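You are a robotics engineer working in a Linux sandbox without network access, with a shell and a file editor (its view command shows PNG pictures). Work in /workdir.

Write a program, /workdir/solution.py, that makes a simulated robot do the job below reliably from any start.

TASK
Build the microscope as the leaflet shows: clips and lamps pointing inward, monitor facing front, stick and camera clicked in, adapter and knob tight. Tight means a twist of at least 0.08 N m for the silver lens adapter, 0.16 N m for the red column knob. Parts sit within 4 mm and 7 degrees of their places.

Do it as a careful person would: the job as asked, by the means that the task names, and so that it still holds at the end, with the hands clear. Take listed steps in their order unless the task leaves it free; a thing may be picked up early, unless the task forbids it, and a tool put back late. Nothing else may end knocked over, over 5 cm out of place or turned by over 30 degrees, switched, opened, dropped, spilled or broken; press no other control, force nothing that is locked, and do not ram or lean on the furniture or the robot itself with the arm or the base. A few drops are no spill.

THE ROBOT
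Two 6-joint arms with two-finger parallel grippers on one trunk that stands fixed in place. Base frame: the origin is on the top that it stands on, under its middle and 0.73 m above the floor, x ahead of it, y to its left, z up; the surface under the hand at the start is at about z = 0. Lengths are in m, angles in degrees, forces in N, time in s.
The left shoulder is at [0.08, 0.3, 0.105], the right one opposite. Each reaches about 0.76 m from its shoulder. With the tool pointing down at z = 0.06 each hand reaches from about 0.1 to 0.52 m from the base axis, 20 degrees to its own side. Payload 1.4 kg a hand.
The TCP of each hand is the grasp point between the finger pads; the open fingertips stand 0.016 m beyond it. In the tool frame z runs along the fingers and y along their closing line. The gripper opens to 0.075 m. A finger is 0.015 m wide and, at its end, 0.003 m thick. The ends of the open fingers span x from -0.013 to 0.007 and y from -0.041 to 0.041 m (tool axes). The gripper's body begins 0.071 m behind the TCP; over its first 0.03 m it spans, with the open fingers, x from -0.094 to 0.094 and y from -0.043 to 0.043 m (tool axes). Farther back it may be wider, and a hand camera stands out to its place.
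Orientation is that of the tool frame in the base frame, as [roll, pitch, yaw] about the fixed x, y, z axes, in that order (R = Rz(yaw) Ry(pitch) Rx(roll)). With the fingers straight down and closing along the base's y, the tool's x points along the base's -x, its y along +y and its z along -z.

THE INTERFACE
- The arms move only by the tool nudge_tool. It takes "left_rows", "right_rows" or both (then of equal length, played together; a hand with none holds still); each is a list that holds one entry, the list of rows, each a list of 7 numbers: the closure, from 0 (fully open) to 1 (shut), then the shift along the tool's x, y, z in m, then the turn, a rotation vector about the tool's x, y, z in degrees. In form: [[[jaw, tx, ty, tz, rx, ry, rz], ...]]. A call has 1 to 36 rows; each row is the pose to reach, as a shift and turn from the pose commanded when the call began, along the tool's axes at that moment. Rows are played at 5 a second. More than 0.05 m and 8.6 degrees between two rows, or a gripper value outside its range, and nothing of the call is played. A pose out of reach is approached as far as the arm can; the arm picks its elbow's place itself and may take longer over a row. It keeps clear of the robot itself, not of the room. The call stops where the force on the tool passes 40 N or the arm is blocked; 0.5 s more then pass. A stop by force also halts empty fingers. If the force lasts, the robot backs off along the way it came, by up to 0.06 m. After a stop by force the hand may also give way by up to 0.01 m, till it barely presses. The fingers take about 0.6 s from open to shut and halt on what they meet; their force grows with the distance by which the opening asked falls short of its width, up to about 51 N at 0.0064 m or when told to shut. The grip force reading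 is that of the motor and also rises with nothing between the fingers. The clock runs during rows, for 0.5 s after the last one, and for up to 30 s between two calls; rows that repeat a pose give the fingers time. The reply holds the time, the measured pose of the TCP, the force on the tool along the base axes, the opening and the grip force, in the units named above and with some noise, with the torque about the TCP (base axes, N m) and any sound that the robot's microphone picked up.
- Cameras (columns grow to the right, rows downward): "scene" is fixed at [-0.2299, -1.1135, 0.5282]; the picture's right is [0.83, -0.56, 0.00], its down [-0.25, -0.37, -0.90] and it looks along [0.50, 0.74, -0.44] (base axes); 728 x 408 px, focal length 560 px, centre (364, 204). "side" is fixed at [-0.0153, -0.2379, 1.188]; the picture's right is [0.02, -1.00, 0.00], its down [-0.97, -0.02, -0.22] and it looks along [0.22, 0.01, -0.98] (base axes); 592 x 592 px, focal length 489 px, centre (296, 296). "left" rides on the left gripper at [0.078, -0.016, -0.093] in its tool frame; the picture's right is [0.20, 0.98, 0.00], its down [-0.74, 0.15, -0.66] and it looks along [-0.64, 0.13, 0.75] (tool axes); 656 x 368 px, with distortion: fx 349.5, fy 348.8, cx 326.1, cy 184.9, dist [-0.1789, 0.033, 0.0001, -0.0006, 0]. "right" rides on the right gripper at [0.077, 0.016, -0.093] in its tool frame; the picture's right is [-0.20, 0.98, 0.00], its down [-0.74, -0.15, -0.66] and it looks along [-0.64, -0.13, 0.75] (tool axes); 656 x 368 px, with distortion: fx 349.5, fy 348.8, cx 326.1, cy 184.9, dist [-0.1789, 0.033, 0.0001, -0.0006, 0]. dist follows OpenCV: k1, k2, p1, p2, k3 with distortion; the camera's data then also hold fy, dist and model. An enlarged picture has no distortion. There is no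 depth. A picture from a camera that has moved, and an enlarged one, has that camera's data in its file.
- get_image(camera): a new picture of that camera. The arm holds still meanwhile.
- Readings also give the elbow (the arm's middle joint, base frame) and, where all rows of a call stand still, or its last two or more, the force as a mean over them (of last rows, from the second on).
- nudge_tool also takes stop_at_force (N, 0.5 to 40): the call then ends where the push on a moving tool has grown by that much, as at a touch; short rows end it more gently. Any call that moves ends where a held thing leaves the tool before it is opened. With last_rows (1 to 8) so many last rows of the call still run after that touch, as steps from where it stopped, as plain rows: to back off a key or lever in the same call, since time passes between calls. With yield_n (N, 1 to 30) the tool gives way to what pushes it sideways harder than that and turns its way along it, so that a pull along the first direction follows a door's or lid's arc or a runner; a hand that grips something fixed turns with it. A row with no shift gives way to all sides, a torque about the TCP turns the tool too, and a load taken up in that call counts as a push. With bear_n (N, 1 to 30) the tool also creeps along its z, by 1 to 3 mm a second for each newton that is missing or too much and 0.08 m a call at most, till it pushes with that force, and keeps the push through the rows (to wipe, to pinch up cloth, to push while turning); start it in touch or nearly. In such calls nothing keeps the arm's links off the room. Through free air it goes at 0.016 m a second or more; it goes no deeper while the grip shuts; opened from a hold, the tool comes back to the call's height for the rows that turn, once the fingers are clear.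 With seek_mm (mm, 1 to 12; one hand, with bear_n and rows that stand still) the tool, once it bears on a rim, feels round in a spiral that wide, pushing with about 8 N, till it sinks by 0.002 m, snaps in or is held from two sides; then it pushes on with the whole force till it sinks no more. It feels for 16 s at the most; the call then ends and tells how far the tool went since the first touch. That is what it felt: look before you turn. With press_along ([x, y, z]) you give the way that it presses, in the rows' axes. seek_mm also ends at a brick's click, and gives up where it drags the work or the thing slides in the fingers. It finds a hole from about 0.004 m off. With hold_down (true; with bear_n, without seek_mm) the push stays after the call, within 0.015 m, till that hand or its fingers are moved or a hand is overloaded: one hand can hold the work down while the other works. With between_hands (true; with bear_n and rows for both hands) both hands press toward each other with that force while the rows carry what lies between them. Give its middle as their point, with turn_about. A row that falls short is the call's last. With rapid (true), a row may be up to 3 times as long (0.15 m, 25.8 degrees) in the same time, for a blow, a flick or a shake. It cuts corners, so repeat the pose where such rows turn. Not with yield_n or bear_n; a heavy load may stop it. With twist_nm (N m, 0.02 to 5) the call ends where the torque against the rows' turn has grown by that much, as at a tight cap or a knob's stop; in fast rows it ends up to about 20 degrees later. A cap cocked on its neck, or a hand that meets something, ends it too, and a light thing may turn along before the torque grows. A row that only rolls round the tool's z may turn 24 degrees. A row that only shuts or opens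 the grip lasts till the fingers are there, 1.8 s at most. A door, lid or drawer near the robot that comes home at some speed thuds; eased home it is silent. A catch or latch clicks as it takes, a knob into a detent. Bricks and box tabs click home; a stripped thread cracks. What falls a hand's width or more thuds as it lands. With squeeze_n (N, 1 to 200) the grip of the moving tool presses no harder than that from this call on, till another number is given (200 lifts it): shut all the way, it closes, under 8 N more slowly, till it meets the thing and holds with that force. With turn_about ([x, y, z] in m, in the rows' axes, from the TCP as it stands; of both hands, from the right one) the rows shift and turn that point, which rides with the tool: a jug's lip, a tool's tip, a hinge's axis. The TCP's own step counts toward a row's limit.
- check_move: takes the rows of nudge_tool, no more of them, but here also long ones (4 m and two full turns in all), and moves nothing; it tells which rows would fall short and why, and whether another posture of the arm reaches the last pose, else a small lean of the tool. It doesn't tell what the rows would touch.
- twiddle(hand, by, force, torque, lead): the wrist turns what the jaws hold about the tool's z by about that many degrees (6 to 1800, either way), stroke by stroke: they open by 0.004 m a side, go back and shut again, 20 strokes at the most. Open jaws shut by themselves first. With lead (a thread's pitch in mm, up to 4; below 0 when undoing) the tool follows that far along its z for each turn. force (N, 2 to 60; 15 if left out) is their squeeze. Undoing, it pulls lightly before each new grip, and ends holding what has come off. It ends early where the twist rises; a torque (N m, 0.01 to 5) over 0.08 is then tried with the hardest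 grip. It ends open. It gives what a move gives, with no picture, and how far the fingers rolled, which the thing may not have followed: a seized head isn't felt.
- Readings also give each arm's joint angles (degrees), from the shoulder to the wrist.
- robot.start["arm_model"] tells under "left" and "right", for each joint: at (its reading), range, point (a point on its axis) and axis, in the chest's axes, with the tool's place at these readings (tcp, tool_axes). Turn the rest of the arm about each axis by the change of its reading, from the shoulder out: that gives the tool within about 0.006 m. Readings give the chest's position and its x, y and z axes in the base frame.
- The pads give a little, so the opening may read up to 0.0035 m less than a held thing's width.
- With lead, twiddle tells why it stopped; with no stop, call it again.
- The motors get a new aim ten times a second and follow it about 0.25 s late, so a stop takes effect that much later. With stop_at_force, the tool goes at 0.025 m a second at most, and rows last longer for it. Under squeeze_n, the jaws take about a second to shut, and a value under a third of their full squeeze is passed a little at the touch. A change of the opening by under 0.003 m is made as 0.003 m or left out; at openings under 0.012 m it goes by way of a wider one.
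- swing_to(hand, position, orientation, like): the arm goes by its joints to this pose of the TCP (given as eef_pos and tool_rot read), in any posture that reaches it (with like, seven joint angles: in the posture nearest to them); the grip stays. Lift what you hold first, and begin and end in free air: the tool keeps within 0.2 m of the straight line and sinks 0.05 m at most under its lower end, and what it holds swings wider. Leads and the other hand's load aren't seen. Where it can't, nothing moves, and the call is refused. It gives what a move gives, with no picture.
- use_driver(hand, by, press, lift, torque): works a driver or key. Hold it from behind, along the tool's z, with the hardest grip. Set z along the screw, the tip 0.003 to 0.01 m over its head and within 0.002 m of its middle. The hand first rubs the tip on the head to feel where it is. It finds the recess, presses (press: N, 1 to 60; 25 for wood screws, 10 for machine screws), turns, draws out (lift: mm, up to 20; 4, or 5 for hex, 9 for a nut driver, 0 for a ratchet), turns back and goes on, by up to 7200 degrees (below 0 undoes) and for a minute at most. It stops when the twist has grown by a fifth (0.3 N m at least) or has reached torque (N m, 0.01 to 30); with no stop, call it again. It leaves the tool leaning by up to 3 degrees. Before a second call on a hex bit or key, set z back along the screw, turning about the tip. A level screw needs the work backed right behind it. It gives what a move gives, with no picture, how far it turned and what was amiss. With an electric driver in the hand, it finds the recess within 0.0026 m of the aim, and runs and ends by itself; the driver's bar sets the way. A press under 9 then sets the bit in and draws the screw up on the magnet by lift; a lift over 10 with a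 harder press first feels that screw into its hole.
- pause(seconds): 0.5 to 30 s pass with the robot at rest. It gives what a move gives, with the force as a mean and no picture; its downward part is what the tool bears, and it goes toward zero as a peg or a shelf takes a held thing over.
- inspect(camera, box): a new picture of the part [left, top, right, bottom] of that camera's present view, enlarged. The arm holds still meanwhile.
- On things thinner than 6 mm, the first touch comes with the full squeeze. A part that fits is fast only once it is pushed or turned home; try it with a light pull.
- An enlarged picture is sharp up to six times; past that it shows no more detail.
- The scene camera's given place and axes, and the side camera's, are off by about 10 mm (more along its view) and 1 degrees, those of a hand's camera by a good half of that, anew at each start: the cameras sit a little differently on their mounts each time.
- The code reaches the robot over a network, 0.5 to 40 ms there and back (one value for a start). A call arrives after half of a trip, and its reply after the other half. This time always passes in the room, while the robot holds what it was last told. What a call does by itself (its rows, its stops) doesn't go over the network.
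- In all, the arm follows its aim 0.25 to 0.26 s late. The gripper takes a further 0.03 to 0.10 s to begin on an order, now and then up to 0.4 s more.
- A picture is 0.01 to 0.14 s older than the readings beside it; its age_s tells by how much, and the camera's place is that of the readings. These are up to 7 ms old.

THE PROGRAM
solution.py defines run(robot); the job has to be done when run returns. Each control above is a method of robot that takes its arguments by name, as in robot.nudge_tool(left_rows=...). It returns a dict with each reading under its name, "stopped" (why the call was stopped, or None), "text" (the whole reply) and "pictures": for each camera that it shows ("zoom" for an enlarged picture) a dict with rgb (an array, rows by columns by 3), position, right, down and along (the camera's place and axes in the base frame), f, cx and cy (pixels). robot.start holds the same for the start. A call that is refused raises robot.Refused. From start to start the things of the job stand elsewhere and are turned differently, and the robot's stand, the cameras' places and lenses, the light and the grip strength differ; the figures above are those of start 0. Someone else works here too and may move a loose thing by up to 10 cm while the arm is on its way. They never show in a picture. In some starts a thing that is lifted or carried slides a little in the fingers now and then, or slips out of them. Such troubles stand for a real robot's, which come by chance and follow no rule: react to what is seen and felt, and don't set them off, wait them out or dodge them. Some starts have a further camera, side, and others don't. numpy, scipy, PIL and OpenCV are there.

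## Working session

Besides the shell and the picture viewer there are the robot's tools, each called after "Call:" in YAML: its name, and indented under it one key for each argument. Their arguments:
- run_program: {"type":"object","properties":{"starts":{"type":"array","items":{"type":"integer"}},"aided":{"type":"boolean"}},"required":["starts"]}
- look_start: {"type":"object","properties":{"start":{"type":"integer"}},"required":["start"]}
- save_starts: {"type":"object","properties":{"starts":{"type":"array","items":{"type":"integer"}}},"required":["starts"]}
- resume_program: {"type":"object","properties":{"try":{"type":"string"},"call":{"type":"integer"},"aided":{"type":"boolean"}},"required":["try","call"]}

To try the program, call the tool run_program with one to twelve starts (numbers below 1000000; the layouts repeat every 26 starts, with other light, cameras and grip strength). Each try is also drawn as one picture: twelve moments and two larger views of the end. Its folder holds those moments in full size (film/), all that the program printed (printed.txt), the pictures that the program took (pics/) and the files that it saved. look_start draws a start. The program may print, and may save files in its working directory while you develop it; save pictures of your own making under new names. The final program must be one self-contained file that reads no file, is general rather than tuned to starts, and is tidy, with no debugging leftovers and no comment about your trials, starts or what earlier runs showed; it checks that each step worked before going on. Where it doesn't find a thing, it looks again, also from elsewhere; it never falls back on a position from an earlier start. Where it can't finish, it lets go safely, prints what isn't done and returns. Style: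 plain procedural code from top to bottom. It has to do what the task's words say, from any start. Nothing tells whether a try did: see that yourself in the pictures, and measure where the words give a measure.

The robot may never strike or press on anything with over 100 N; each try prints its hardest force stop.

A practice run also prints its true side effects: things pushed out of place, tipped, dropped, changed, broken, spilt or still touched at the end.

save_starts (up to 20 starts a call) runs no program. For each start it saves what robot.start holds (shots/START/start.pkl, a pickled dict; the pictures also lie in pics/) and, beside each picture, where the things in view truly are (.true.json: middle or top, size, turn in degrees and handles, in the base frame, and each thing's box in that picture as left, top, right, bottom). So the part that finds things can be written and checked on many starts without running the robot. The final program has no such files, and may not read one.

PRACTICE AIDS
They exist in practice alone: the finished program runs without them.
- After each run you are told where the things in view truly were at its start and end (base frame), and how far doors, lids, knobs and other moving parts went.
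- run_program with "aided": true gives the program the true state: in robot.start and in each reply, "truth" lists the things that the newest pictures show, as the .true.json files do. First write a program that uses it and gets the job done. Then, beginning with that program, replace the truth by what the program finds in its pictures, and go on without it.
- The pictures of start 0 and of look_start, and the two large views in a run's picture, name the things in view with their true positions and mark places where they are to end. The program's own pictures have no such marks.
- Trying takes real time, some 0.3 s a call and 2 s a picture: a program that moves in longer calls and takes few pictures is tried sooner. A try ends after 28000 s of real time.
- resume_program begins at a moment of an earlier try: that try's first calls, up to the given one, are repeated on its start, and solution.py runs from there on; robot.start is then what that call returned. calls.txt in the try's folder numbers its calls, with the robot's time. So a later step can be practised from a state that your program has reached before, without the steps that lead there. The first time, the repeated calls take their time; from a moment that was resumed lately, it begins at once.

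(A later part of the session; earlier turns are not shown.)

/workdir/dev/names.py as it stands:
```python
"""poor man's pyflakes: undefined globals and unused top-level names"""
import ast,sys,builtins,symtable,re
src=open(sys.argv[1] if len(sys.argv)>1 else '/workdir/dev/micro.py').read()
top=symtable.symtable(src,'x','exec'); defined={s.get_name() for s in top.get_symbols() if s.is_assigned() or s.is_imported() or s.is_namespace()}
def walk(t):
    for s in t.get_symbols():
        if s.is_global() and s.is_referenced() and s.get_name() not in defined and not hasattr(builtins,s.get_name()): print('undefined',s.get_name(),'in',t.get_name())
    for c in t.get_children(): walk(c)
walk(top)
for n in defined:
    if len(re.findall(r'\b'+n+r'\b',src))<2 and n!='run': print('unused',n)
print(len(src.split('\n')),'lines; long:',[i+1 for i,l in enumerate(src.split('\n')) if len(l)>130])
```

```bash
cd /workdir; sed -n 1501,1900p solution.py
```

```text
    pushing = own_clearance(arm, joints + lean_for(arm, joints, goals[0, :3, 3], -step.push * UP), 0)
    stretch = np.maximum(0, 1 - (over[:, 2] - arm.offsets[2] - LOWEST[2]) / (20 * DEG))
    each[np.isfinite(each)] += (np.clip(0.4 - pushing / 0.015, 0, 1) + 1.5 * stretch ** 2
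                                + 0.2 * np.maximum(0, gravity_torques(arm, joints)[:, 1] - 11))
    each += 2 * np.linalg.norm(step.seats[:, :2, 2], axis=1, keepdims=True)
    return np.max([np.roll(each, turn, 0) for turn in range(1 + step.stroke // 15)], 0)


def has_room(name, poses, places, margin):
    """At which poses a part keeps a margin to all else but the table."""
    S = shape_of(name)
    skin = apply(poses, np.vstack([S.corners[::2], S.inside[::2]])).reshape(-1, 3)
    gaps = [distances(apply(inv(T), skin), shape_of(other).solids) for other, T in places.items() if other != "table"]
    return np.min(gaps, 0).reshape(len(poses), -1).min(1) > margin


def by_passing(job, name, grips, costs, places):
    """For each hand and grip, the least cost of going on by handing the part over in the air, and how that is done."""
    spots = job.rng.uniform((0.26, -0.15, 0.12), (0.42, 0.15, 0.24), (600, 3))
    leans = job.rng.normal(size=spots.shape) * job.rng.choice((0.25, 0.7, 1.3), (len(spots), 1), p=(0.4, 0.4, 0.2))
    meetings = pose(spots, leans) @ YAWS[job.rng.integers(len(YAWS), size=len(spots))]
    meetings, found = meetings[has_room(name, meetings, places, 0.03)][:320], {}
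    for giver, taker in permutations(job.arms.values()):
        give, take, after = grips[giver.hand], grips[taker.hand], costs[taker.hand]
        best, moves = found[giver.hand] = np.full(len(give.poses), np.inf), np.full(len(give.poses), None)
        giving = np.full((len(meetings), len(best)), np.nan)
        hands = [hand_balls(giver.hand, width, grip) for width, grip in zip(give.widths, give.poses)]
        chosen = [j for j in np.argsort(after + job.rng.uniform(0, 0.1, len(after)))[:16] if np.isfinite(after[j])]
        for j, turn in product(chosen, symmetries(name)[::max(1, len(symmetries(name)) // 4)]):
            grip, width = turn @ take.poses[j], take.widths[j]
            receiving = strain(taker, meetings @ grip, width + WIDER, places, 0.02)
            new = (receiving < 0.3) & np.isnan(giving[:, 0])
            giving[new] = strain(giver, meetings[new, None] @ give.poses, give.widths + WIDER, places, 0.02)
            both = np.nan_to_num(giving, nan=np.inf, posinf=np.inf) + receiving[:, None] + after[j] + EXTRA_MOVE
            centres, radii = hand_balls(taker.hand, width, grip)
            for i in np.flatnonzero(both.min(0) < np.minimum(best, costs[giver.hand])):
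                gap = (cdist(hands[i][0], centres) - hands[i][1][:, None] - radii).min()
                cost = both[:, i].min() + strain_of(gap / (10 * MM))
                if cost < best[i]:
                    best[i] = cost
                    moves[i] = Record(taker=taker, grip=grip, width=width, place=meetings[both[:, i].argmin()])
    return found


def resting_places(job, name, places):
    """Up to ten spots where a part can stand, each as its poses at all yaws and which of them are free."""
    if kind_of(name) in PEGS:
        return [(places["holder"] @ CONTENTS["holder"][name] @ YAWS, np.arange(0, 360, 15) % PEGS[kind_of(name)] == 0)]
    spots = [job.places[name][:3, 3] * (1, 1, 0), *job.rng.uniform((0.18, -0.65, 0), (0.45, 0.6, 0), (150, 3))]
    options = ((pose(spot) @ YAWS, has_room(name, pose(spot) @ YAWS, places, 0.025)) for spot in spots)
    return list(islice((option for option in options if option[1].mean() > 0.25), 10))


def by_resting(job, name, grips, costs, places, later):
    """The same for putting the part down, to be taken anew when things stand at their later places."""
    found = {hand: (np.full(len(g.poses), np.inf), np.full(len(g.poses), None)) for hand, g in grips.items()}
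    alike = len(symmetries(name))
    for rests, free in resting_places(job, name, places):
        retaking = {hand: strain_on_table(job.arms[hand], rests, g, later) for hand, g in grips.items()}
        after = np.min([(retaking[hand] + costs[hand] + g.costs / 5).min(1) for hand, g in grips.items()], 0)
        after = np.where(free, np.tile(after.reshape(alike, -1).min(0), alike), np.inf)
        for hand, (best, moves) in found.items():
            putting = retaking[hand] if later is places else strain_on_table(job.arms[hand], rests, grips[hand], places)
            total = putting + after[:, None] + EXTRA_MOVE
            for i in np.flatnonzero(total.min(0) < best):
                best[i], moves[i] = total[:, i].min(), Record(taker=None, place=rests[total[:, i].argmin()])
    return found


def arm_holding(job, name):
    return next((arm for arm in job.arms.values() if arm.load and arm.load.name == name), None)


def strain_to_take(job, name, grips, places, skews=((0, 0),)):
    """For each hand the cost of each grip on a lying part, by skew, by the part's turn and by grip."""
    rests, others = places[name] @ symmetries(name), {other: T for other, T in places.items() if other != name}
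    floor = floor_under(name, places[name])
    return {hand: np.array([strain_on_table(job.arms[hand], rests, g, others, *skew, floor) for skew in skews]) + g.costs / 5
            for hand, g in grips.items()}


def skews_for(job, name, grips):
    """The twists and leans worth trying on a part: none while a plain grip does well, or where it stands on a peg."""
    if holder_round(job, name) and kind_of(name) in PEGS:
        return [(0, 0)]
    awkward = min(costs.min() for costs in strain_to_take(job, name, grips, job.places).values()) > 1
    twists = (0, 7, -7, 14, -14, 21, -21) if name == "monitor" or (awkward and PARTS[kind_of(name)].turn) else (0,)
    return list(product(twists, (0, 7, -7, 14, -14) if awkward else (0,)))


def plan_moves(job, name, step, later=None):
    """How to take a part so that it can go into its seat, and what to do with it first where no one grasp does well.

    Given the places that things will have later, the plan is to put the part down where it will be easy to take."""
    places = {other: T for other, T in job.places.items() if other != name}
    then = {other: T for other, T in later.items() if other != name} if later else places
    arm, turns = arm_holding(job, name), symmetries(name)
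    grips = {hand: grips_for(kind_of(name), hand, not arm and has_fallen(job, name)) for hand in job.arms}
    skews = [(0, 0)] if arm else skews_for(job, name, grips)
    if arm:
        g = grips[arm.hand]
        grips[arm.hand] = Record(poses=np.r_[[arm.load.grip], g.poses], widths=np.r_[arm.load.width, g.widths],
                                 costs=np.r_[0, g.costs])
        taking = {arm.hand: np.r_[0, g.costs + np.inf][None, None]}
    else:
        taking = {hand: each + job.rng.uniform(0, 0.1 * job.failures, each.shape)
                  for hand, each in strain_to_take(job, name, grips, job.places, skews).items()}
    goals = then[step.parent] @ step.seats
    costs = {hand: strain_at_goal(job.arms[hand], goals, g.poses, g.widths, step, then).min(0) + g.costs
             for hand, g in grips.items()}
    moves = {hand: np.full(len(g.poses), None) for hand, g in grips.items()}
    for count in range(1, 5):
        least = min((taking[hand] + costs[hand]).min() for hand in taking)
        if not later and least < 0.2 + EXTRA_MOVE * (1 if count < 3 else 2.6):
            break
        found = by_passing(job, name, grips, costs, then) if count % 2 else by_resting(job, name, grips, costs, places, then)
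        for hand, (new, how) in found.items():
            better = (new < costs[hand]) | bool(later and count == 2)
            costs[hand], moves[hand] = np.where(better, new, costs[hand]), np.where(better, how, moves[hand])
        if later and count == 2:
            break
    hand = min(taking, key=lambda hand: (taking[hand] + costs[hand]).min())
    total = taking[hand] + costs[hand]
    skew, turn, i = np.unravel_index(total.argmin(), total.shape)
    return Record(cost=total.min(), arm=job.arms[hand], name=name, place=job.places[name] @ turns[turn], move=moves[hand][i],
                  grip=grips[hand].poses[i], width=grips[hand].widths[i], skew=skews[skew])


def waiting(job, step, used=()):
    """The parts that could serve for a step."""
    return [name for name in job.places if kind_of(name) == step.kind and name not in (*job.done.values(), *used)]


def places_after(job, steps):
    """Where things will be once these steps are done."""
    places, used = dict(job.places), []
    for step in steps:
        used.append(waiting(job, step, used)[0])
        places[used[-1]] = places[step.parent] @ step.seat
    return places


def shut_in(job):
    """The parts that the next step would make much harder to take, each with the steps up to its own."""
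    steps = steps_left(job)
    for count, step in enumerate(steps):
        if step.kind != steps[0].kind and len(waiting(job, step)) == 1:
            name, = waiting(job, step)
            grips, then = {hand: grips_for(step.kind, hand) for hand in job.arms}, places_after(job, steps[:count])

            def least(places):
                return min(costs.min() for costs in strain_to_take(job, name, grips, places).values())

            if least(then) > 0.3 and min(least(then), least(places_after(job, steps[:1]))) > least(job.places) + 0.25:
                yield name, steps[:count + 1]


# ---------------------------------------------------------------------------------------------------
# Taking parts, passing them on and letting them go
# ---------------------------------------------------------------------------------------------------

SEEN = 0.27                                                       # share of its edges by which a thing counts as seen


def doubt(arm, guess, shift, turn):
    """Covariance of a pose from its own deviations along the base's axes and from those of the camera."""
    return spread(shift, turn, level_frame(guess)) + spread(1.5, 0.35, inv(guess) @ camera_pose(arm, arm.joints))


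def sight(arm, name, guesses, *covers):
    """The pose of a thing in a new picture, or None.

    Further guesses and wider covariances have to fit its edges clearly better, and its colours about as well."""
    guesses, colours = np.reshape(guesses, (-1, 4, 4)), []
    corners = apply(guesses, shape_of(name).corners).reshape(-1, 3)
    pic, best, best_score = photograph(arm, np.vstack([corners + 8 * MM, corners - 8 * MM])), None, SEEN / 1.2
    for cover in covers:
        poses, scores, _ = map(np.array, zip(*[measure(pic, name, guess, cover) for guess in guesses]))
        colours.append(colour_match(pic, shape_of(name), inv(pic.pose) @ poses))
        scores[colours[-1] < colours[0][0] - 0.1] = 0
        i = np.argmax(scores - 0.06 * np.sign(np.arange(len(scores))))
        guesses = guesses[i:i + 1]
        if scores[i] > 1.2 * best_score:
            best, best_score = poses[i], scores[i]
        if best_score > 0.75:
            break
    return best


def tongue_turn(arm, name, guess):
    """By how many degrees a clip is turned from a pose, going by a new picture; None if that does not tell."""
    pic = photograph(arm, apply(guess @ YAWS, [(0.032, 0, 0), (0.01, 0, 0.016)]).reshape(-1, 3))
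    seen = find_tongue(pic, name, measure(pic, name, guess, doubt(arm, guess, 0.7, 0.3))[0])
    return None if seen is None else yaw_of(inv(guess) @ seen)


def held_pose(arm):
    return tool(arm) @ arm.load.pose


def holds(arm, width):
    """Whether the shut fingers are as far apart as a part of this width would keep them."""
    return width - 4.5 < arm.opening < width + 2


def lookout(arm, name, place, near):
    """Joints behind or over these, from which a part is seen and they are reached straight, with the most room round them."""
    best, most, shares = near, -np.inf, np.linspace(MM, 0, 6)
    for back, up in ((65, 0), (35, 0), (35, 30), (0, 0), (15, 45), (0, 30), (0, 60)):
        way = joints_for(arm, raised(backed(tool_pose(arm, near), shares * back), shares * up))
        if joint_room(arm, way).min() > 0 and share_seen(arm, way[0], name, place) >= 0.6 * share_seen(arm, near, name, place):
            room = np.minimum(room_at(arm, way), 0.015)
            if room.min() > min(4 * MM, room[-1] - MM) and room[0] > most + 2 * MM:
                best, most = way[0], room[0]
    return best


def come_in(arm, name, place, grip, opening, skew=(0, 0)):
    """Brings the open hand round a part, looking at it on the way."""
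    in_air, standing = arm_holding(arm.job, name), holder_round(arm.job, name)
    shift, turn = (3, 3, 1), (0.3, 0.3, 0.7 if standing else 3)
    if has_fallen(arm.job, name) and name not in arm.job.done.values():
        shift, turn = (3, 3, 2.5), 1 if in_air else 2.5

    def aim(back):
        return backed(above_floor(skewed(place @ grip, *skew), 0 if in_air else floor_under(name, place), opening), back)

    set_jaw(arm, opening)
    travel(arm, lookout(arm, name, place, nearest_joints(arm, aim(0.035), joints_for(arm, aim(0)))))
    for back in (0.035, 0):
        place = sight(arm, name, place, doubt(arm, place, shift, turn))
        if place is None:
            raise Trouble(f"the {name} is not where it was")
        glide(arm, aim(back), within=5 if back else 1.2)


def close_on(arm, name, grip, width):
    set_jaw(arm, 0)
    if not holds(arm, width):
        raise Trouble(f"the {name} is not between the fingers")
    spin = tongue_turn(arm, name, tool(arm) @ inv(grip)) if kind_of(name) == "clip" else None
    grip = at(yaw=-spin) @ grip if spin else grip
    arm.load = Record(name=name, grip=grip, first_grip=grip, width=width, pose=inv(grip))
    see_load(arm, carried=False)


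def along_fingers(load):
    """A held part's pose, keeping only the change that sliding along the fingers' faces explains."""
    return from_vector(to_vector(load.pose @ load.first_grip) * (1, 0, 1, 0, 1, 0)) @ inv(load.first_grip)


def see_load(arm, carried=True):
    """Finds how the part sits in the fingers. One that has been carried may have slid or turned there."""
    load = arm.load
    if not holds(arm, load.width):
        raise Trouble(f"the {load.name} slipped out")
    guess, down = along_fingers(load), tool(arm)[2, :3] * (-1, 0, -1)
    covers = [spread((slide, 0.4, slide), (0.4, turn, 0.4), inv(guess) @ pose(PAD)) for slide, turn in ((2.5, 3), (5, 12))]
    guesses = [guess, inv(load.first_grip), pose(9 * MM * down) @ guess, pose(18 * MM * down) @ guess]
    seen = sight(arm, load.name, tool(arm) @ guesses[:4 if carried else 1], *covers[:1 + carried])
    if seen is not None:
        load.pose = inv(tool(arm)) @ seen
    slid = to_vector(pose(-PAD) @ load.pose @ load.first_grip @ pose(PAD))
    has_slid = np.linalg.norm(slid[:3]) > 4 * MM or np.linalg.norm(slid[3:]) > 6 * DEG
    load.grip = inv(along_fingers(load)) if has_slid or arm.job.failures else load.first_grip
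    arm.job.places[load.name] = held_pose(arm)


def let_go(arm):
    """Opens the fingers as wide as there is room for, and draws them back."""
    width, start, arm.load = arm.load.width, tool(arm), None
    way = joints_for(arm, start @ BACK)
    room = [clearance(arm, way, width + extra, obstacles(arm), enough=3.5 * MM).min() for extra in OPENINGS]
    set_jaw(arm, width + OPENINGS[np.argmax(np.array(room) > max(room) - 0.5 * MM)])
    glide(arm, backed(start, 0.035))


def turned_about(T, point, yaws):
    """A pose turned about the vertical through a point, by each of some angles in degrees."""
    return pose(point, np.multiply.outer(yaws, DEG * UP)) @ pose(-point) @ T


def draw_out(arm, holder):
    """Works the held part out of a holder. If the holder comes along, both are put back."""
    job, name, start, count = arm.job, arm.load.name, tool(arm), np.arange(1, 13)
    seat, rest = job.contents[holder].pop(name), job.places[holder]
    way = raised(turned_about(start, held_pose(arm)[:3, 3], 3 * np.sin(count * np.pi / 2)), 1.5 * MM * count)
    play_freely(arm, [joints for joints in joints_for(arm, way) if joint_room(arm, joints) > 0] or [arm.joints])
    glide(arm, raised(start, 0.03), step=0.005)
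    pic = photograph(arm, apply(rest, 1.1 * SHAPES[holder].corners))
    _, resting, _ = measure(pic, holder, rest, doubt(arm, rest, (3, 3, 0.5), (0.3, 0.3, 3)))
    _, hanging, _ = measure(pic, holder, held_pose(arm) @ inv(seat), spread(2.5, (7, 3, 3), seat))
    if hanging < 1.5 * max(resting, SEEN):
        return
    glide(arm, start, step=0.005)
    if (tool(arm) - start)[2, 3] > 4 * MM:
        return glide(arm, raised(start, 0.03), step=0.005)
    press(arm, 0)
    let_go(arm)
    job.contents[holder][name] = seat
    job.missing.append(name)
    raise Trouble(f"the {holder} comes along with the {name}")


def height_over(arm, goal):
    return (inv(goal) @ held_pose(arm))[2, 3]


def move_to_height(arm, goal, height):
    """Moves the part straight up or down to a height over its seat, unless it meets something."""
    play(arm, straight_line(arm, raised(tool(arm), height - height_over(arm, goal)), 0.004), stop_at_force=12)


def lift_clear(arm):
    """Raises the held part off the next step's seat, if it is there."""
    for step in steps_left(arm.job)[:1]:
        seat = arm.job.places[step.parent] @ step.seat
        if np.linalg.norm((held_pose(arm) - seat)[:2, 3]) < 0.02 and height_over(arm, seat) < step.depth + 0.015:
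            move_to_height(arm, seat, step.depth + 0.02)


def take(plan):
    """Picks a part up. Until it is in the hand it counts as missing."""
    arm, name, job = plan.arm, plan.name, plan.arm.job
    make_room(arm)
    job.missing.append(name)
    come_in(arm, name, plan.place, plan.grip, plan.width + WIDER + abs(plan.skew[0]), plan.skew)
    close_on(arm, name, plan.grip, plan.width)
    job.missing.remove(name)
    if holder_round(job, name):
        draw_out(arm, holder_round(job, name))
    else:
        glide(arm, raised(tool(arm), 0.03), step=0.005)
        lift_clear(arm)
    see_load(arm)


def hovering(arm, place):
    """The joints that hold the part as high over a place as there is room for, up to 3 cm."""
    joints = joints_for(arm, raised(place, MM * np.arange(0, 31, 5)) @ inv(arm.load.pose))
    good = joint_room(arm, joints) > 0
    good[good] = room_at(arm, joints[good]) > 0
    return joints[np.flatnonzero(good).max(initial=0)]


def hand_over(giver, move):
    name = giver.load.name
    make_room(giver)
    travel(giver, joints_for(giver, move.place @ inv(giver.load.pose)))
    see_load(giver)
    come_in(move.taker, name, held_pose(giver), move.grip, move.width + WIDER)
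    close_on(move.taker, name, move.grip, move.width)
    let_go(giver)
    see_load(move.taker)
    park(giver)


def press(arm, force):
    """Pushes the held part straight down with a force; with none, the arm relaxes where it is."""
    lean = lean_for(arm, arm.joints, held_pose(arm)[:3, 3], -force * UP)
    play(arm, [arm.joints] * 4, np.linspace(arm.aim - arm.read, lean, 5)[1:])


def put_down(arm, rest):
    """Stands the held part on the table."""
    travel(arm, hovering(arm, raised(rest, 5 * MM)))
    see_load(arm)
    glide(arm, raised(rest, 4 * MM) @ inv(arm.load.pose), within=4)
    for force in (3, 3, 0):
        press(arm, force)
    arm.job.places[arm.load.name] = upright(held_pose(arm))
    let_go(arm)


# ---------------------------------------------------------------------------------------------------
# Putting parts in
# ---------------------------------------------------------------------------------------------------

def see_parent(arm, parent):
    guess = arm.job.places[parent]
    shift, turn = {"base": (0.5, 0.1), "holder": ((3, 3, 0.5), (0.3, 0.3, 2))}.get(parent, (0.5, (0.7, 0.7, 1.3)))
    return sight(arm, parent, guess, doubt(arm, guess, shift, turn))


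def see_on_parent(arm, name, parent, *deviations):
    """The pose of a part in the frame of the thing that takes it, as seen from where the arm is, or None."""
    under, places = see_parent(arm, parent), arm.job.places
    if under is None:
        return None
    guess = under @ inv(places[parent]) @ places[name]
    seen = sight(arm, name, guess, *[spread(shift, turn, level_frame(guess)) for shift, turn in deviations])
    return None if seen is None else inv(under) @ seen


def goal_seen_by_other(arm, parent, seat):
    """The seat's pose as the other hand's camera finds it beside the held part, or None."""
    helper, name = other_arm(arm), arm.load.name
    arm.job.places[name] = held_pose(arm)
    joints, share = clear_view(helper, (name, parent))
    if share < 0.1:
```

```bash
cd /workdir; sed -n 1901,2291p solution.py
```

```text
        return None
    travel(helper, joints)
    seen = see_on_parent(helper, name, parent, (2, 1), (4, 5))
    park(helper)
    return None if seen is None else held_pose(arm) @ inv(seen) @ seat


def line_up(arm, step, seat, helped):
    """Holds the part just over its seat, correcting by sight. Gives the seat's pose."""
    for _ in range(4):
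        see_load(arm)
        parent = see_parent(arm, step.parent)
        goal = (arm.job.places[step.parent] if parent is None else parent) @ seat
        over = raised(goal, step.depth + 3 * MM)
        if np.linalg.norm(to_vector(inv(over) @ held_pose(arm)) * [1, 1, 0.5, 0.06, 0.06, 0.06]) < 2.5 * MM:
            break
        glide(arm, over @ inv(arm.load.pose), within=1.2)
    better = goal_seen_by_other(arm, step.parent, seat) if helped or (parent is None and step.parent != "base") else None
    if better is None:
        return goal
    glide(arm, raised(better, step.depth + 3 * MM) @ inv(arm.load.pose), within=1.2)
    return better


def wipe(arm, goal, reach, push):
    """Wipes the part to and fro over its seat under a light push, each time in another direction, so that it drops in."""
    count = np.arange(1, 19)
    angles = arm.job.rng.uniform(0, np.pi) + count * np.pi / len(count)
    ways = np.sin(count * np.pi / 3)[:, None] * np.c_[np.cos(angles), np.sin(angles), 0 * angles]
    places = raised(goal, height_over(arm, goal)) @ pose(reach * ways, np.outer(np.sin(count * np.pi * 4 / 9), DEG * UP))
    path = joints_for(arm, places @ inv(arm.load.pose))
    if np.isfinite(path).all():
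        play(arm, path, lean_for(arm, path, places[0, :3, 3], 1.2 * ways - push * UP))


def engage(arm, step, goal, leeway):
    """Feels for the seat with the part's end. Tells whether it has dropped in."""
    play(arm, straight_line(arm, raised(goal, step.depth - 2 * MM) @ inv(arm.load.pose), 0.002))
    middle = goal
    for reach in (2, 2.7, 3.4):
        wipe(arm, middle, reach * MM, 2.5)
        middle = pose((goal - held_pose(arm))[:3, 3] * (0.5, 0.5, 0)) @ middle
        press(arm, 6)
        if height_over(arm, goal) < step.depth - step.free + leeway:
            return True
        press(arm, 1)
    return False


def slide_home(arm, step, goal):
    """Lowers the part until it rests on its seat, working it free where it sticks. Tells whether it got there."""
    for attempt in range(4):
        move_to_height(arm, goal, -1.5 * MM)
        press(arm, 4)
        if height_over(arm, goal) < min(0.3 * step.depth, (2 + attempt) * MM):
            return True
        wipe(arm, goal, 1.5 * MM, 4)
    return False


def click_in(arm, snaps):
    """Pushes harder and harder until one more snap is heard, unless the part skids away. Tells whether it snapped in."""
    start = tool(arm)
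    for force in range(10, 35, 4):
        if arm.job.snaps > snaps or np.linalg.norm((tool(arm) - start)[:2, 3]) > (2 + 0.3 * force) * MM:
            break
        press(arm, force)
    return arm.job.snaps > snaps


def stroke_range(arm, joints_at):
    """The widest stretch of turns, round the present one, that the arm has room for."""
    yaws = np.arange(-75, 76, 5)
    joints = joints_at(yaws)
    good = joint_room(arm, joints) > 3 * DEG
    good[good] = clearance(arm, joints[good], arm.load.width + LOOSER, obstacles(arm)) > 3 * MM
    blocked = np.r_[-80, yaws[~good], 80]
    return blocked[blocked > 0].min() - 5, blocked[blocked < 0].max() + 5


def twist_of(reply, arm, axis):
    """The clockwise twist that the hand puts on a part."""
    lever = (tool(arm) - axis)[:3, 3]
    return (reply[arm.hand + "_wrist_torque"] + np.cross(lever, reply[arm.hand + "_contact_force"])) @ axis[:3, 2]


def screw(arm, step, goal):
    """Runs a part down its thread stroke by stroke. Tells whether the twist has grown by as much as is wanted."""
    (whole, wanted), load = step.thread, arm.load
    start, yaw, turned, running, ending = (inv(goal) @ held_pose(arm))[:3, 3], 0, 0, [], []

    def joints_at(yaws):
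        place = start * (1, 1, max(0, 1 - turned / whole))
        return joints_for(arm, goal @ pose(place, np.outer(yaws, DEG * UP)) @ inv(load.pose))

    def grip_anew():
        """Takes the part at the start of a stroke, high enough for the fingers to stay off what is under it."""
        for higher in (2, 4, 6):
            press(arm, 0)
            set_jaw(arm, load.width + LOOSER)
            load.pose = inv(raised(load.grip, higher * MM))
            play(arm, joints_at(np.linspace(yaw if higher == 2 else first, first, 15)))
            set_jaw(arm, 0)
            if holds(arm, load.width - 1):
                return
        raise Trouble(f"the {load.name} is not between the fingers")

    first, last = stroke_range(arm, joints_at)
    while turned < whole + 900 and first - last >= 15:
        if yaw <= last:
            grip_anew()
            yaw = first
        late = turned > whole - 300 or (turned > whole / 2 and running[-1] > np.median(running) + wanted)
        by = min(yaw - last, 8 if late else 40)
        path = joints_at(np.linspace(yaw, yaw - by, 2 + by // 5)[1:])
        reply = play(arm, path, lean_for(arm, path, goal[:3, 3], -UP * (step.push if late else 3)))
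        yaw, turned = yaw - by, turned + by
        if turned < 200 and np.linalg.norm((goal - held_pose(arm))[:2, 3]) > 7.5 * MM:
            break
        (ending if late else running).append(twist_of(reply, arm, goal))
        if len(ending) >= 3 and np.mean(ending[-3:]) > np.median(running) + wanted:
            return True
    return False


def go_to_view(arm, names, least=0.1):
    """Takes the camera to where it sees at least a share of these things' edges. Tells whether it could."""
    try:
        make_room(arm)
        joints, share = clear_view(arm, names)
        if share > least:
            travel(arm, joints)
        return share > least
    except Trouble as trouble:
        print(f"Looking at the {names[0]}: {trouble}.")
        return False


def gap_to_seat(arm, name, step, seat):
    """How far a part is from its seat (1 at 3 mm or 5 degrees), seen from here or from a clearer view; None if not seen."""
    job, gaps = arm.job, []
    for looker in (None, arm, other_arm(arm), arm):
        if looker and not go_to_view(looker, (name, step.parent)):
            continue
        seen = see_on_parent(looker or arm, name, step.parent, (1, 1), ((2, 2, 6), (2, 2, 6)))
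        if seen is not None:
            off = to_vector(inv(seat) @ seen) * [1, 1, 1, 1, 1, PARTS[step.kind].turn and step.kind != "clip"]
            gaps.append(max(np.linalg.norm(off[:3]) / (3 * MM), np.linalg.norm(off[3:]) / (5 * DEG)))
            if gaps[-1] < 1 or len(gaps) == 2:
                break
    return min(gaps, default=None)


def insert(arm, step, seat):
    """Puts the held part into a seat, lets go of it and checks that it sits well."""
    job, load = arm.job, arm.load
    make_room(arm)
    travel(arm, hovering(arm, raised(job.places[step.parent] @ seat, step.depth + 5 * MM)))
    snaps, rest = sum(done.clicks for done in job.done), pose(seat[:3, 3], yaw_of(seat) * DEG * UP) @ step.sag
    for attempt in range(6):
        goal = line_up(arm, step, seat, attempt > 1)
        home = engage(arm, step, goal, 0.3 * MM * attempt) and (
            screw(arm, step, goal) if step.thread else click_in(arm, snaps) if step.clicks else slide_home(arm, step, goal))
        press(arm, 0)
        if home:
            job.places[load.name] = job.places[step.parent] @ rest
            let_go(arm)
            gap = gap_to_seat(arm, load.name, step, rest)
            if gap is None:
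                job.missing.append(load.name)
                raise Trouble(f"the {load.name} is not seen in its seat")
            if gap < 1 and (job.snaps > snaps or not step.clicks):
                return
            make_room(arm)
            come_in(arm, load.name, job.places[load.name], load.grip, load.width + LOOSER)
            close_on(arm, load.name, load.grip, load.width)
        move_to_height(arm, goal, step.depth + 5 * MM)
    raise Trouble(f"the {load.name} does not go in")


def clip_turn(job, name, goal):
    """How far a clip is turned on its pin, in degrees."""
    for arm in sorted(job.arms.values(), key=lambda arm: np.linalg.norm((tool(arm) - goal)[:3, 3])) * 2:
        turn = tongue_turn(arm, name, goal) if go_to_view(arm, (name,), 0.3) else None
        if turn is not None:
            return turn
    raise Trouble("its tongue is not seen")


def hub_grip(arm, name, goal, opening):
    """The grip on a clip's hub with the most room to turn it to a goal, bred from random ones. Gives its strain, too."""
    job, low, high = arm.job, np.array([-20, -100, -12, -3, 5]), np.array([380, 100, 12, 1, 11])
    ends, others = np.array([job.places[name], goal]), {other: T for other, T in job.places.items() if other != name}
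    brood = job.rng.uniform(low, high, (4000, 5))
    for scatter in (0.06, 0.04, 0.02, 0.01):
        around, tilt, lean = DEG * brood[:, :3].T
        grips = (pose(12 * MM * UP, np.outer(around, UP)) @ pose(turn=np.outer(lean, (1, 0, 0)))
                 @ pose(turn=np.outer(tilt, (0, 1, 0))) @ FINGERS_DOWN @ pose(-MM * np.insert(brood[:, 3:], 1, 0, axis=1)))
        grips = above_floor(grips, 0, opening)
        costs = strain(arm, ends[:, None] @ grips, opening, others, 0, least=-0.8).max(0) + np.abs(lean)
        parents = brood[np.argsort(costs)[:15]]
        children = np.repeat(parents, 20, 0) + job.rng.normal(0, scatter * (high - low) * (0.3, 0.4, 3, 3, 3), (300, 5))
        brood = np.vstack([parents, np.clip(children, low, high)])
    return costs.min(), grips[costs.argmin()]


def turn_clip(job, name, goal):
    """Takes a clip by the top of its hub and turns it to a goal."""
    place, width = job.places[name], PARTS["clip"].pinches[0][1]
    opening = width + OPENINGS[-1]
    cost, grip, arm = min(((*hub_grip(arm, name, goal, opening), arm) for arm in job.arms.values()), key=lambda way: way[0])
    if cost > 1.4 + 0.3 * job.failures:
        raise Trouble("there is no room to take it")
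    make_room(arm)
    come_in(arm, name, place, grip, opening)
    close_on(arm, name, grip, width)
    try:
        turn = yaw_of(inv(place) @ goal) + np.clip(yaw_of(inv(held_pose(arm)) @ place), -10, 10)
        glide(arm, turned_about(tool(arm), held_pose(arm)[:3, 3], turn), step=0.004)
        press(arm, 0)
    finally:
        job.places[name] = goal
        let_go(arm)


# ---------------------------------------------------------------------------------------------------
# The build
# ---------------------------------------------------------------------------------------------------

def stand_at(arm, rest):
    """Puts the held part down on the table or, if it has a peg, back into its holder."""
    job, name = arm.job, arm.load.name
    make_room(arm)
    if kind_of(name) not in PEGS:
        return put_down(arm, rest)
    seat = inv(job.places["holder"]) @ rest
    insert(arm, step(kind_of(name), "holder", seat, -shape_of(name).corners[:, 2].min() / MM), seat)
    job.contents["holder"][name] = seat


def lay_down(arm):
    """Puts the held part down at the spot that the arm reaches best."""
    places, load = obstacles(arm), arm.load
    rests = np.array([rest for rests, free in resting_places(arm.job, load.name, places) for rest in rests[free]])
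    costs = strain_on_table(arm, rests, Record(poses=load.grip[None], widths=np.array([load.width])), places)[:, 0]
    if np.isinf(costs.min()):
        raise Trouble(f"there is no place to put the {load.name} down")
    stand_at(arm, rests[costs.argmin()])


def carry_out(plan):
    if np.isinf(plan.cost):
        raise Trouble(f"no grasp leads the {plan.name} to its seat")
    if not plan.arm.load:
        take(plan)
    if plan.move and plan.move.taker:
        hand_over(plan.arm, plan.move)
    elif plan.move:
        stand_at(plan.arm, plan.move.place)


def loads(job):
    return [arm.load.name for arm in job.arms.values() if arm.load]


def fetch(job, step):
    """Gets a part for a step into a hand that can put it in. Gives that arm."""
    for _ in range(5):
        plan = min((plan_moves(job, name, step) for name in loads(job) or waiting(job, step)), key=lambda plan: plan.cost)
        grip = plan.grip
        carry_out(plan)
        if not plan.move and np.array_equal(plan.arm.load.grip, grip):
            return plan.arm
    raise Trouble(f"no grasp leads the {step.kind} to its seat")


def install(job, step):
    """Does one step of the leaflet, after moving aside the parts that it would shut in."""
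    for name, steps in [] if loads(job) else list(shut_in(job)):
        plan = plan_moves(job, name, steps[-1], places_after(job, steps[:-1]))
        if np.isfinite(plan.cost):
            carry_out(plan)
    arm = fetch(job, step)
    load, goals = arm.load, job.places[step.parent] @ step.seats
    costs = strain_at_goal(arm, goals, load.grip[None], np.array([load.width]), step, obstacles(arm))
    insert(arm, step, step.seats[costs[:, 0].argmin()])
    job.done[step] = load.name


def free_hands(job):
    """After a trouble, notes what the hands have lost and takes them clear of the work."""
    for arm in job.arms.values():
        if arm.load and not holds(arm, arm.load.width):
            job.places[arm.load.name] = held_pose(arm)
            job.missing.append(arm.load.name)
            arm.load, width = None, arm.load.width
            set_jaw(arm, width + LOOSER)
        if arm.load:
            lift_clear(arm)
        elif room_at(arm, arm.joints) < 0.01:
            set_jaw(arm, max(arm.jaw, arm.opening + LOOSER))
            play(arm, straight_line(arm, backed(tool(arm), 0.04)))


def persist(job, step):
    """Tries a step until it is done, each time finding first whatever has gone missing.

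    A failed try may have pushed the base, and so may the screwing of the step before."""
    for attempt in range(8):
        try:
            job.failures = attempt
            if attempt:
                free_hands(job)
            if attempt or any(last.thread for last in list(job.done)[-1:]):
                follow_base(job)
            for arm in job.arms.values():
                if arm.load:
                    park(arm)
                    see_load(arm)
                if arm.load and (kind_of(arm.load.name) != step.kind or attempt % 3 == 2):
                    lay_down(arm)
            while job.missing:
                find_again(job, job.missing[0])
                del job.missing[0]
            return install(job, step)
        except (Trouble, job.robot.Refused) as trouble:
            print(f"Fitting the {step.kind}: {trouble}.")
    raise Trouble(f"the {step.kind} could not be fitted")


def straighten_clip(job, step, set_back, tolerance):
    """Sees to it that a clip, which turns freely on its pin, points inward within some degrees. Tells whether it does."""
    name, job.failures = job.done[step], 0
    goal = job.places["base"] @ step.seat @ at(yaw=(set_back - CREEP) * np.sign(step.seat[1, 3]))
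    for attempt in range(8):
        try:
            turn = clip_turn(job, name, goal)
            job.places[name] = goal @ at(yaw=turn)
            if abs(turn) < tolerance + 0.2 * attempt:
                return True
            turn_clip(job, name, goal @ at(yaw=turn - np.clip(turn, -60, 60)))
        except (Trouble, job.robot.Refused) as trouble:
            print(f"Straightening the {name}: {trouble}.")
            job.failures += 1
            free_hands(job)
    return False


def build(job):
    """Works through the leaflet, fitting again what was heard to pop out of its catch. Gives the clips left askew."""
    for _ in range(len(LEAFLET) + 3):
        step = steps_left(job)[0]
        persist(job, step)
        clicked = [done for done in job.done if done.clicks]
        if job.snaps < len(clicked):
            job.missing.append(job.done.pop(clicked[-1]))
        clips = [done for done in job.done if done.kind == "clip" and step in CLIP_CHECKS]
        askew = [job.done[clip] for clip in clips if not straighten_clip(job, clip, *CLIP_CHECKS[step])]
        if not steps_left(job):
            return askew
    raise Trouble("a part does not stay in its catch")


def withdraw(job):
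    """Puts down what the hands hold and takes them out of the way."""
    for arm in job.arms.values():
        try:
            free_hands(job)
            if arm.load:
                lay_down(arm)
            park(arm)
        except (Trouble, job.robot.Refused) as trouble:
            print(f"The {arm.hand} arm stays where it is: {trouble}.")


def run(robot):
    job = begin(robot)
    try:
        for arm in job.arms.values():
            rise(arm)
        for arm in job.arms.values():
            make_room(arm)
            find_mount(arm)
        find_base(job)
        survey(job)
        askew = build(job)
        print(f"All is fitted, but not seen to point inward: {', '.join(askew)}." if askew else "The microscope is built.")
    except (Trouble, robot.Refused) as trouble:
        print(f"Stopped: {trouble}. Not fitted: {', '.join(step.kind for step in steps_left(job))}.")
    withdraw(job)
```

```bash
cd /workdir; cat dev/build.sh; ls src; for f in src/*.py; do echo "$f: $(tail -c 3 $f | xxd -p) / $(head -c 3 $f | xxd -p)"; done
```

```text
#!/bin/bash
cat /workdir/src/[0-9]*.py > /workdir/dev/micro.py
10_head.py
20_shapes.py
30_kit.py
40_arm.py
50_move.py
60_sight.py
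70_look.py
80_plan.py
90_hands.py
95_build.py
src/10_head.py:  / 
src/20_shapes.py:  / 
src/30_kit.py:  / 
src/40_arm.py:  / 
src/50_move.py:  / 
src/60_sight.py:  / 
src/70_look.py:  / 
src/80_plan.py:  / 
src/90_hands.py:  / 
src/95_build.py:  / bash: xxd: command not found
bash: xxd: command not found
bash: xxd: command not found
bash: xxd: command not found
bash: xxd: command not found
bash: xxd: command not found
bash: xxd: command not found
bash: xxd: command not found
bash: xxd: command not found
bash: xxd: command not found
bash: xxd: command not found
bash: xxd: command not found
bash: xxd: command not found
bash: xxd: command not found
bash: xxd: command not found
bash: xxd: command not found
bash: xxd: command not found
bash: xxd: command not found
bash: xxd: command not found
bash: xxd: command not found
```

```bash
cd /workdir; printf '\n\n' >> src/50_move.py; cd dev; sh build.sh; python3 names.py; cd ..; diff solution.py dev/micro.py; cp dev/micro.py solution.py; cp dev/micro.py dev/v3.py; python3 -c "import ast;ast.parse(open('solution.py').read());print('ok')"; pkill -f 'mem.txt'
```

```text
2293 lines; long: []
732a733,734
> 
> 
ok
```

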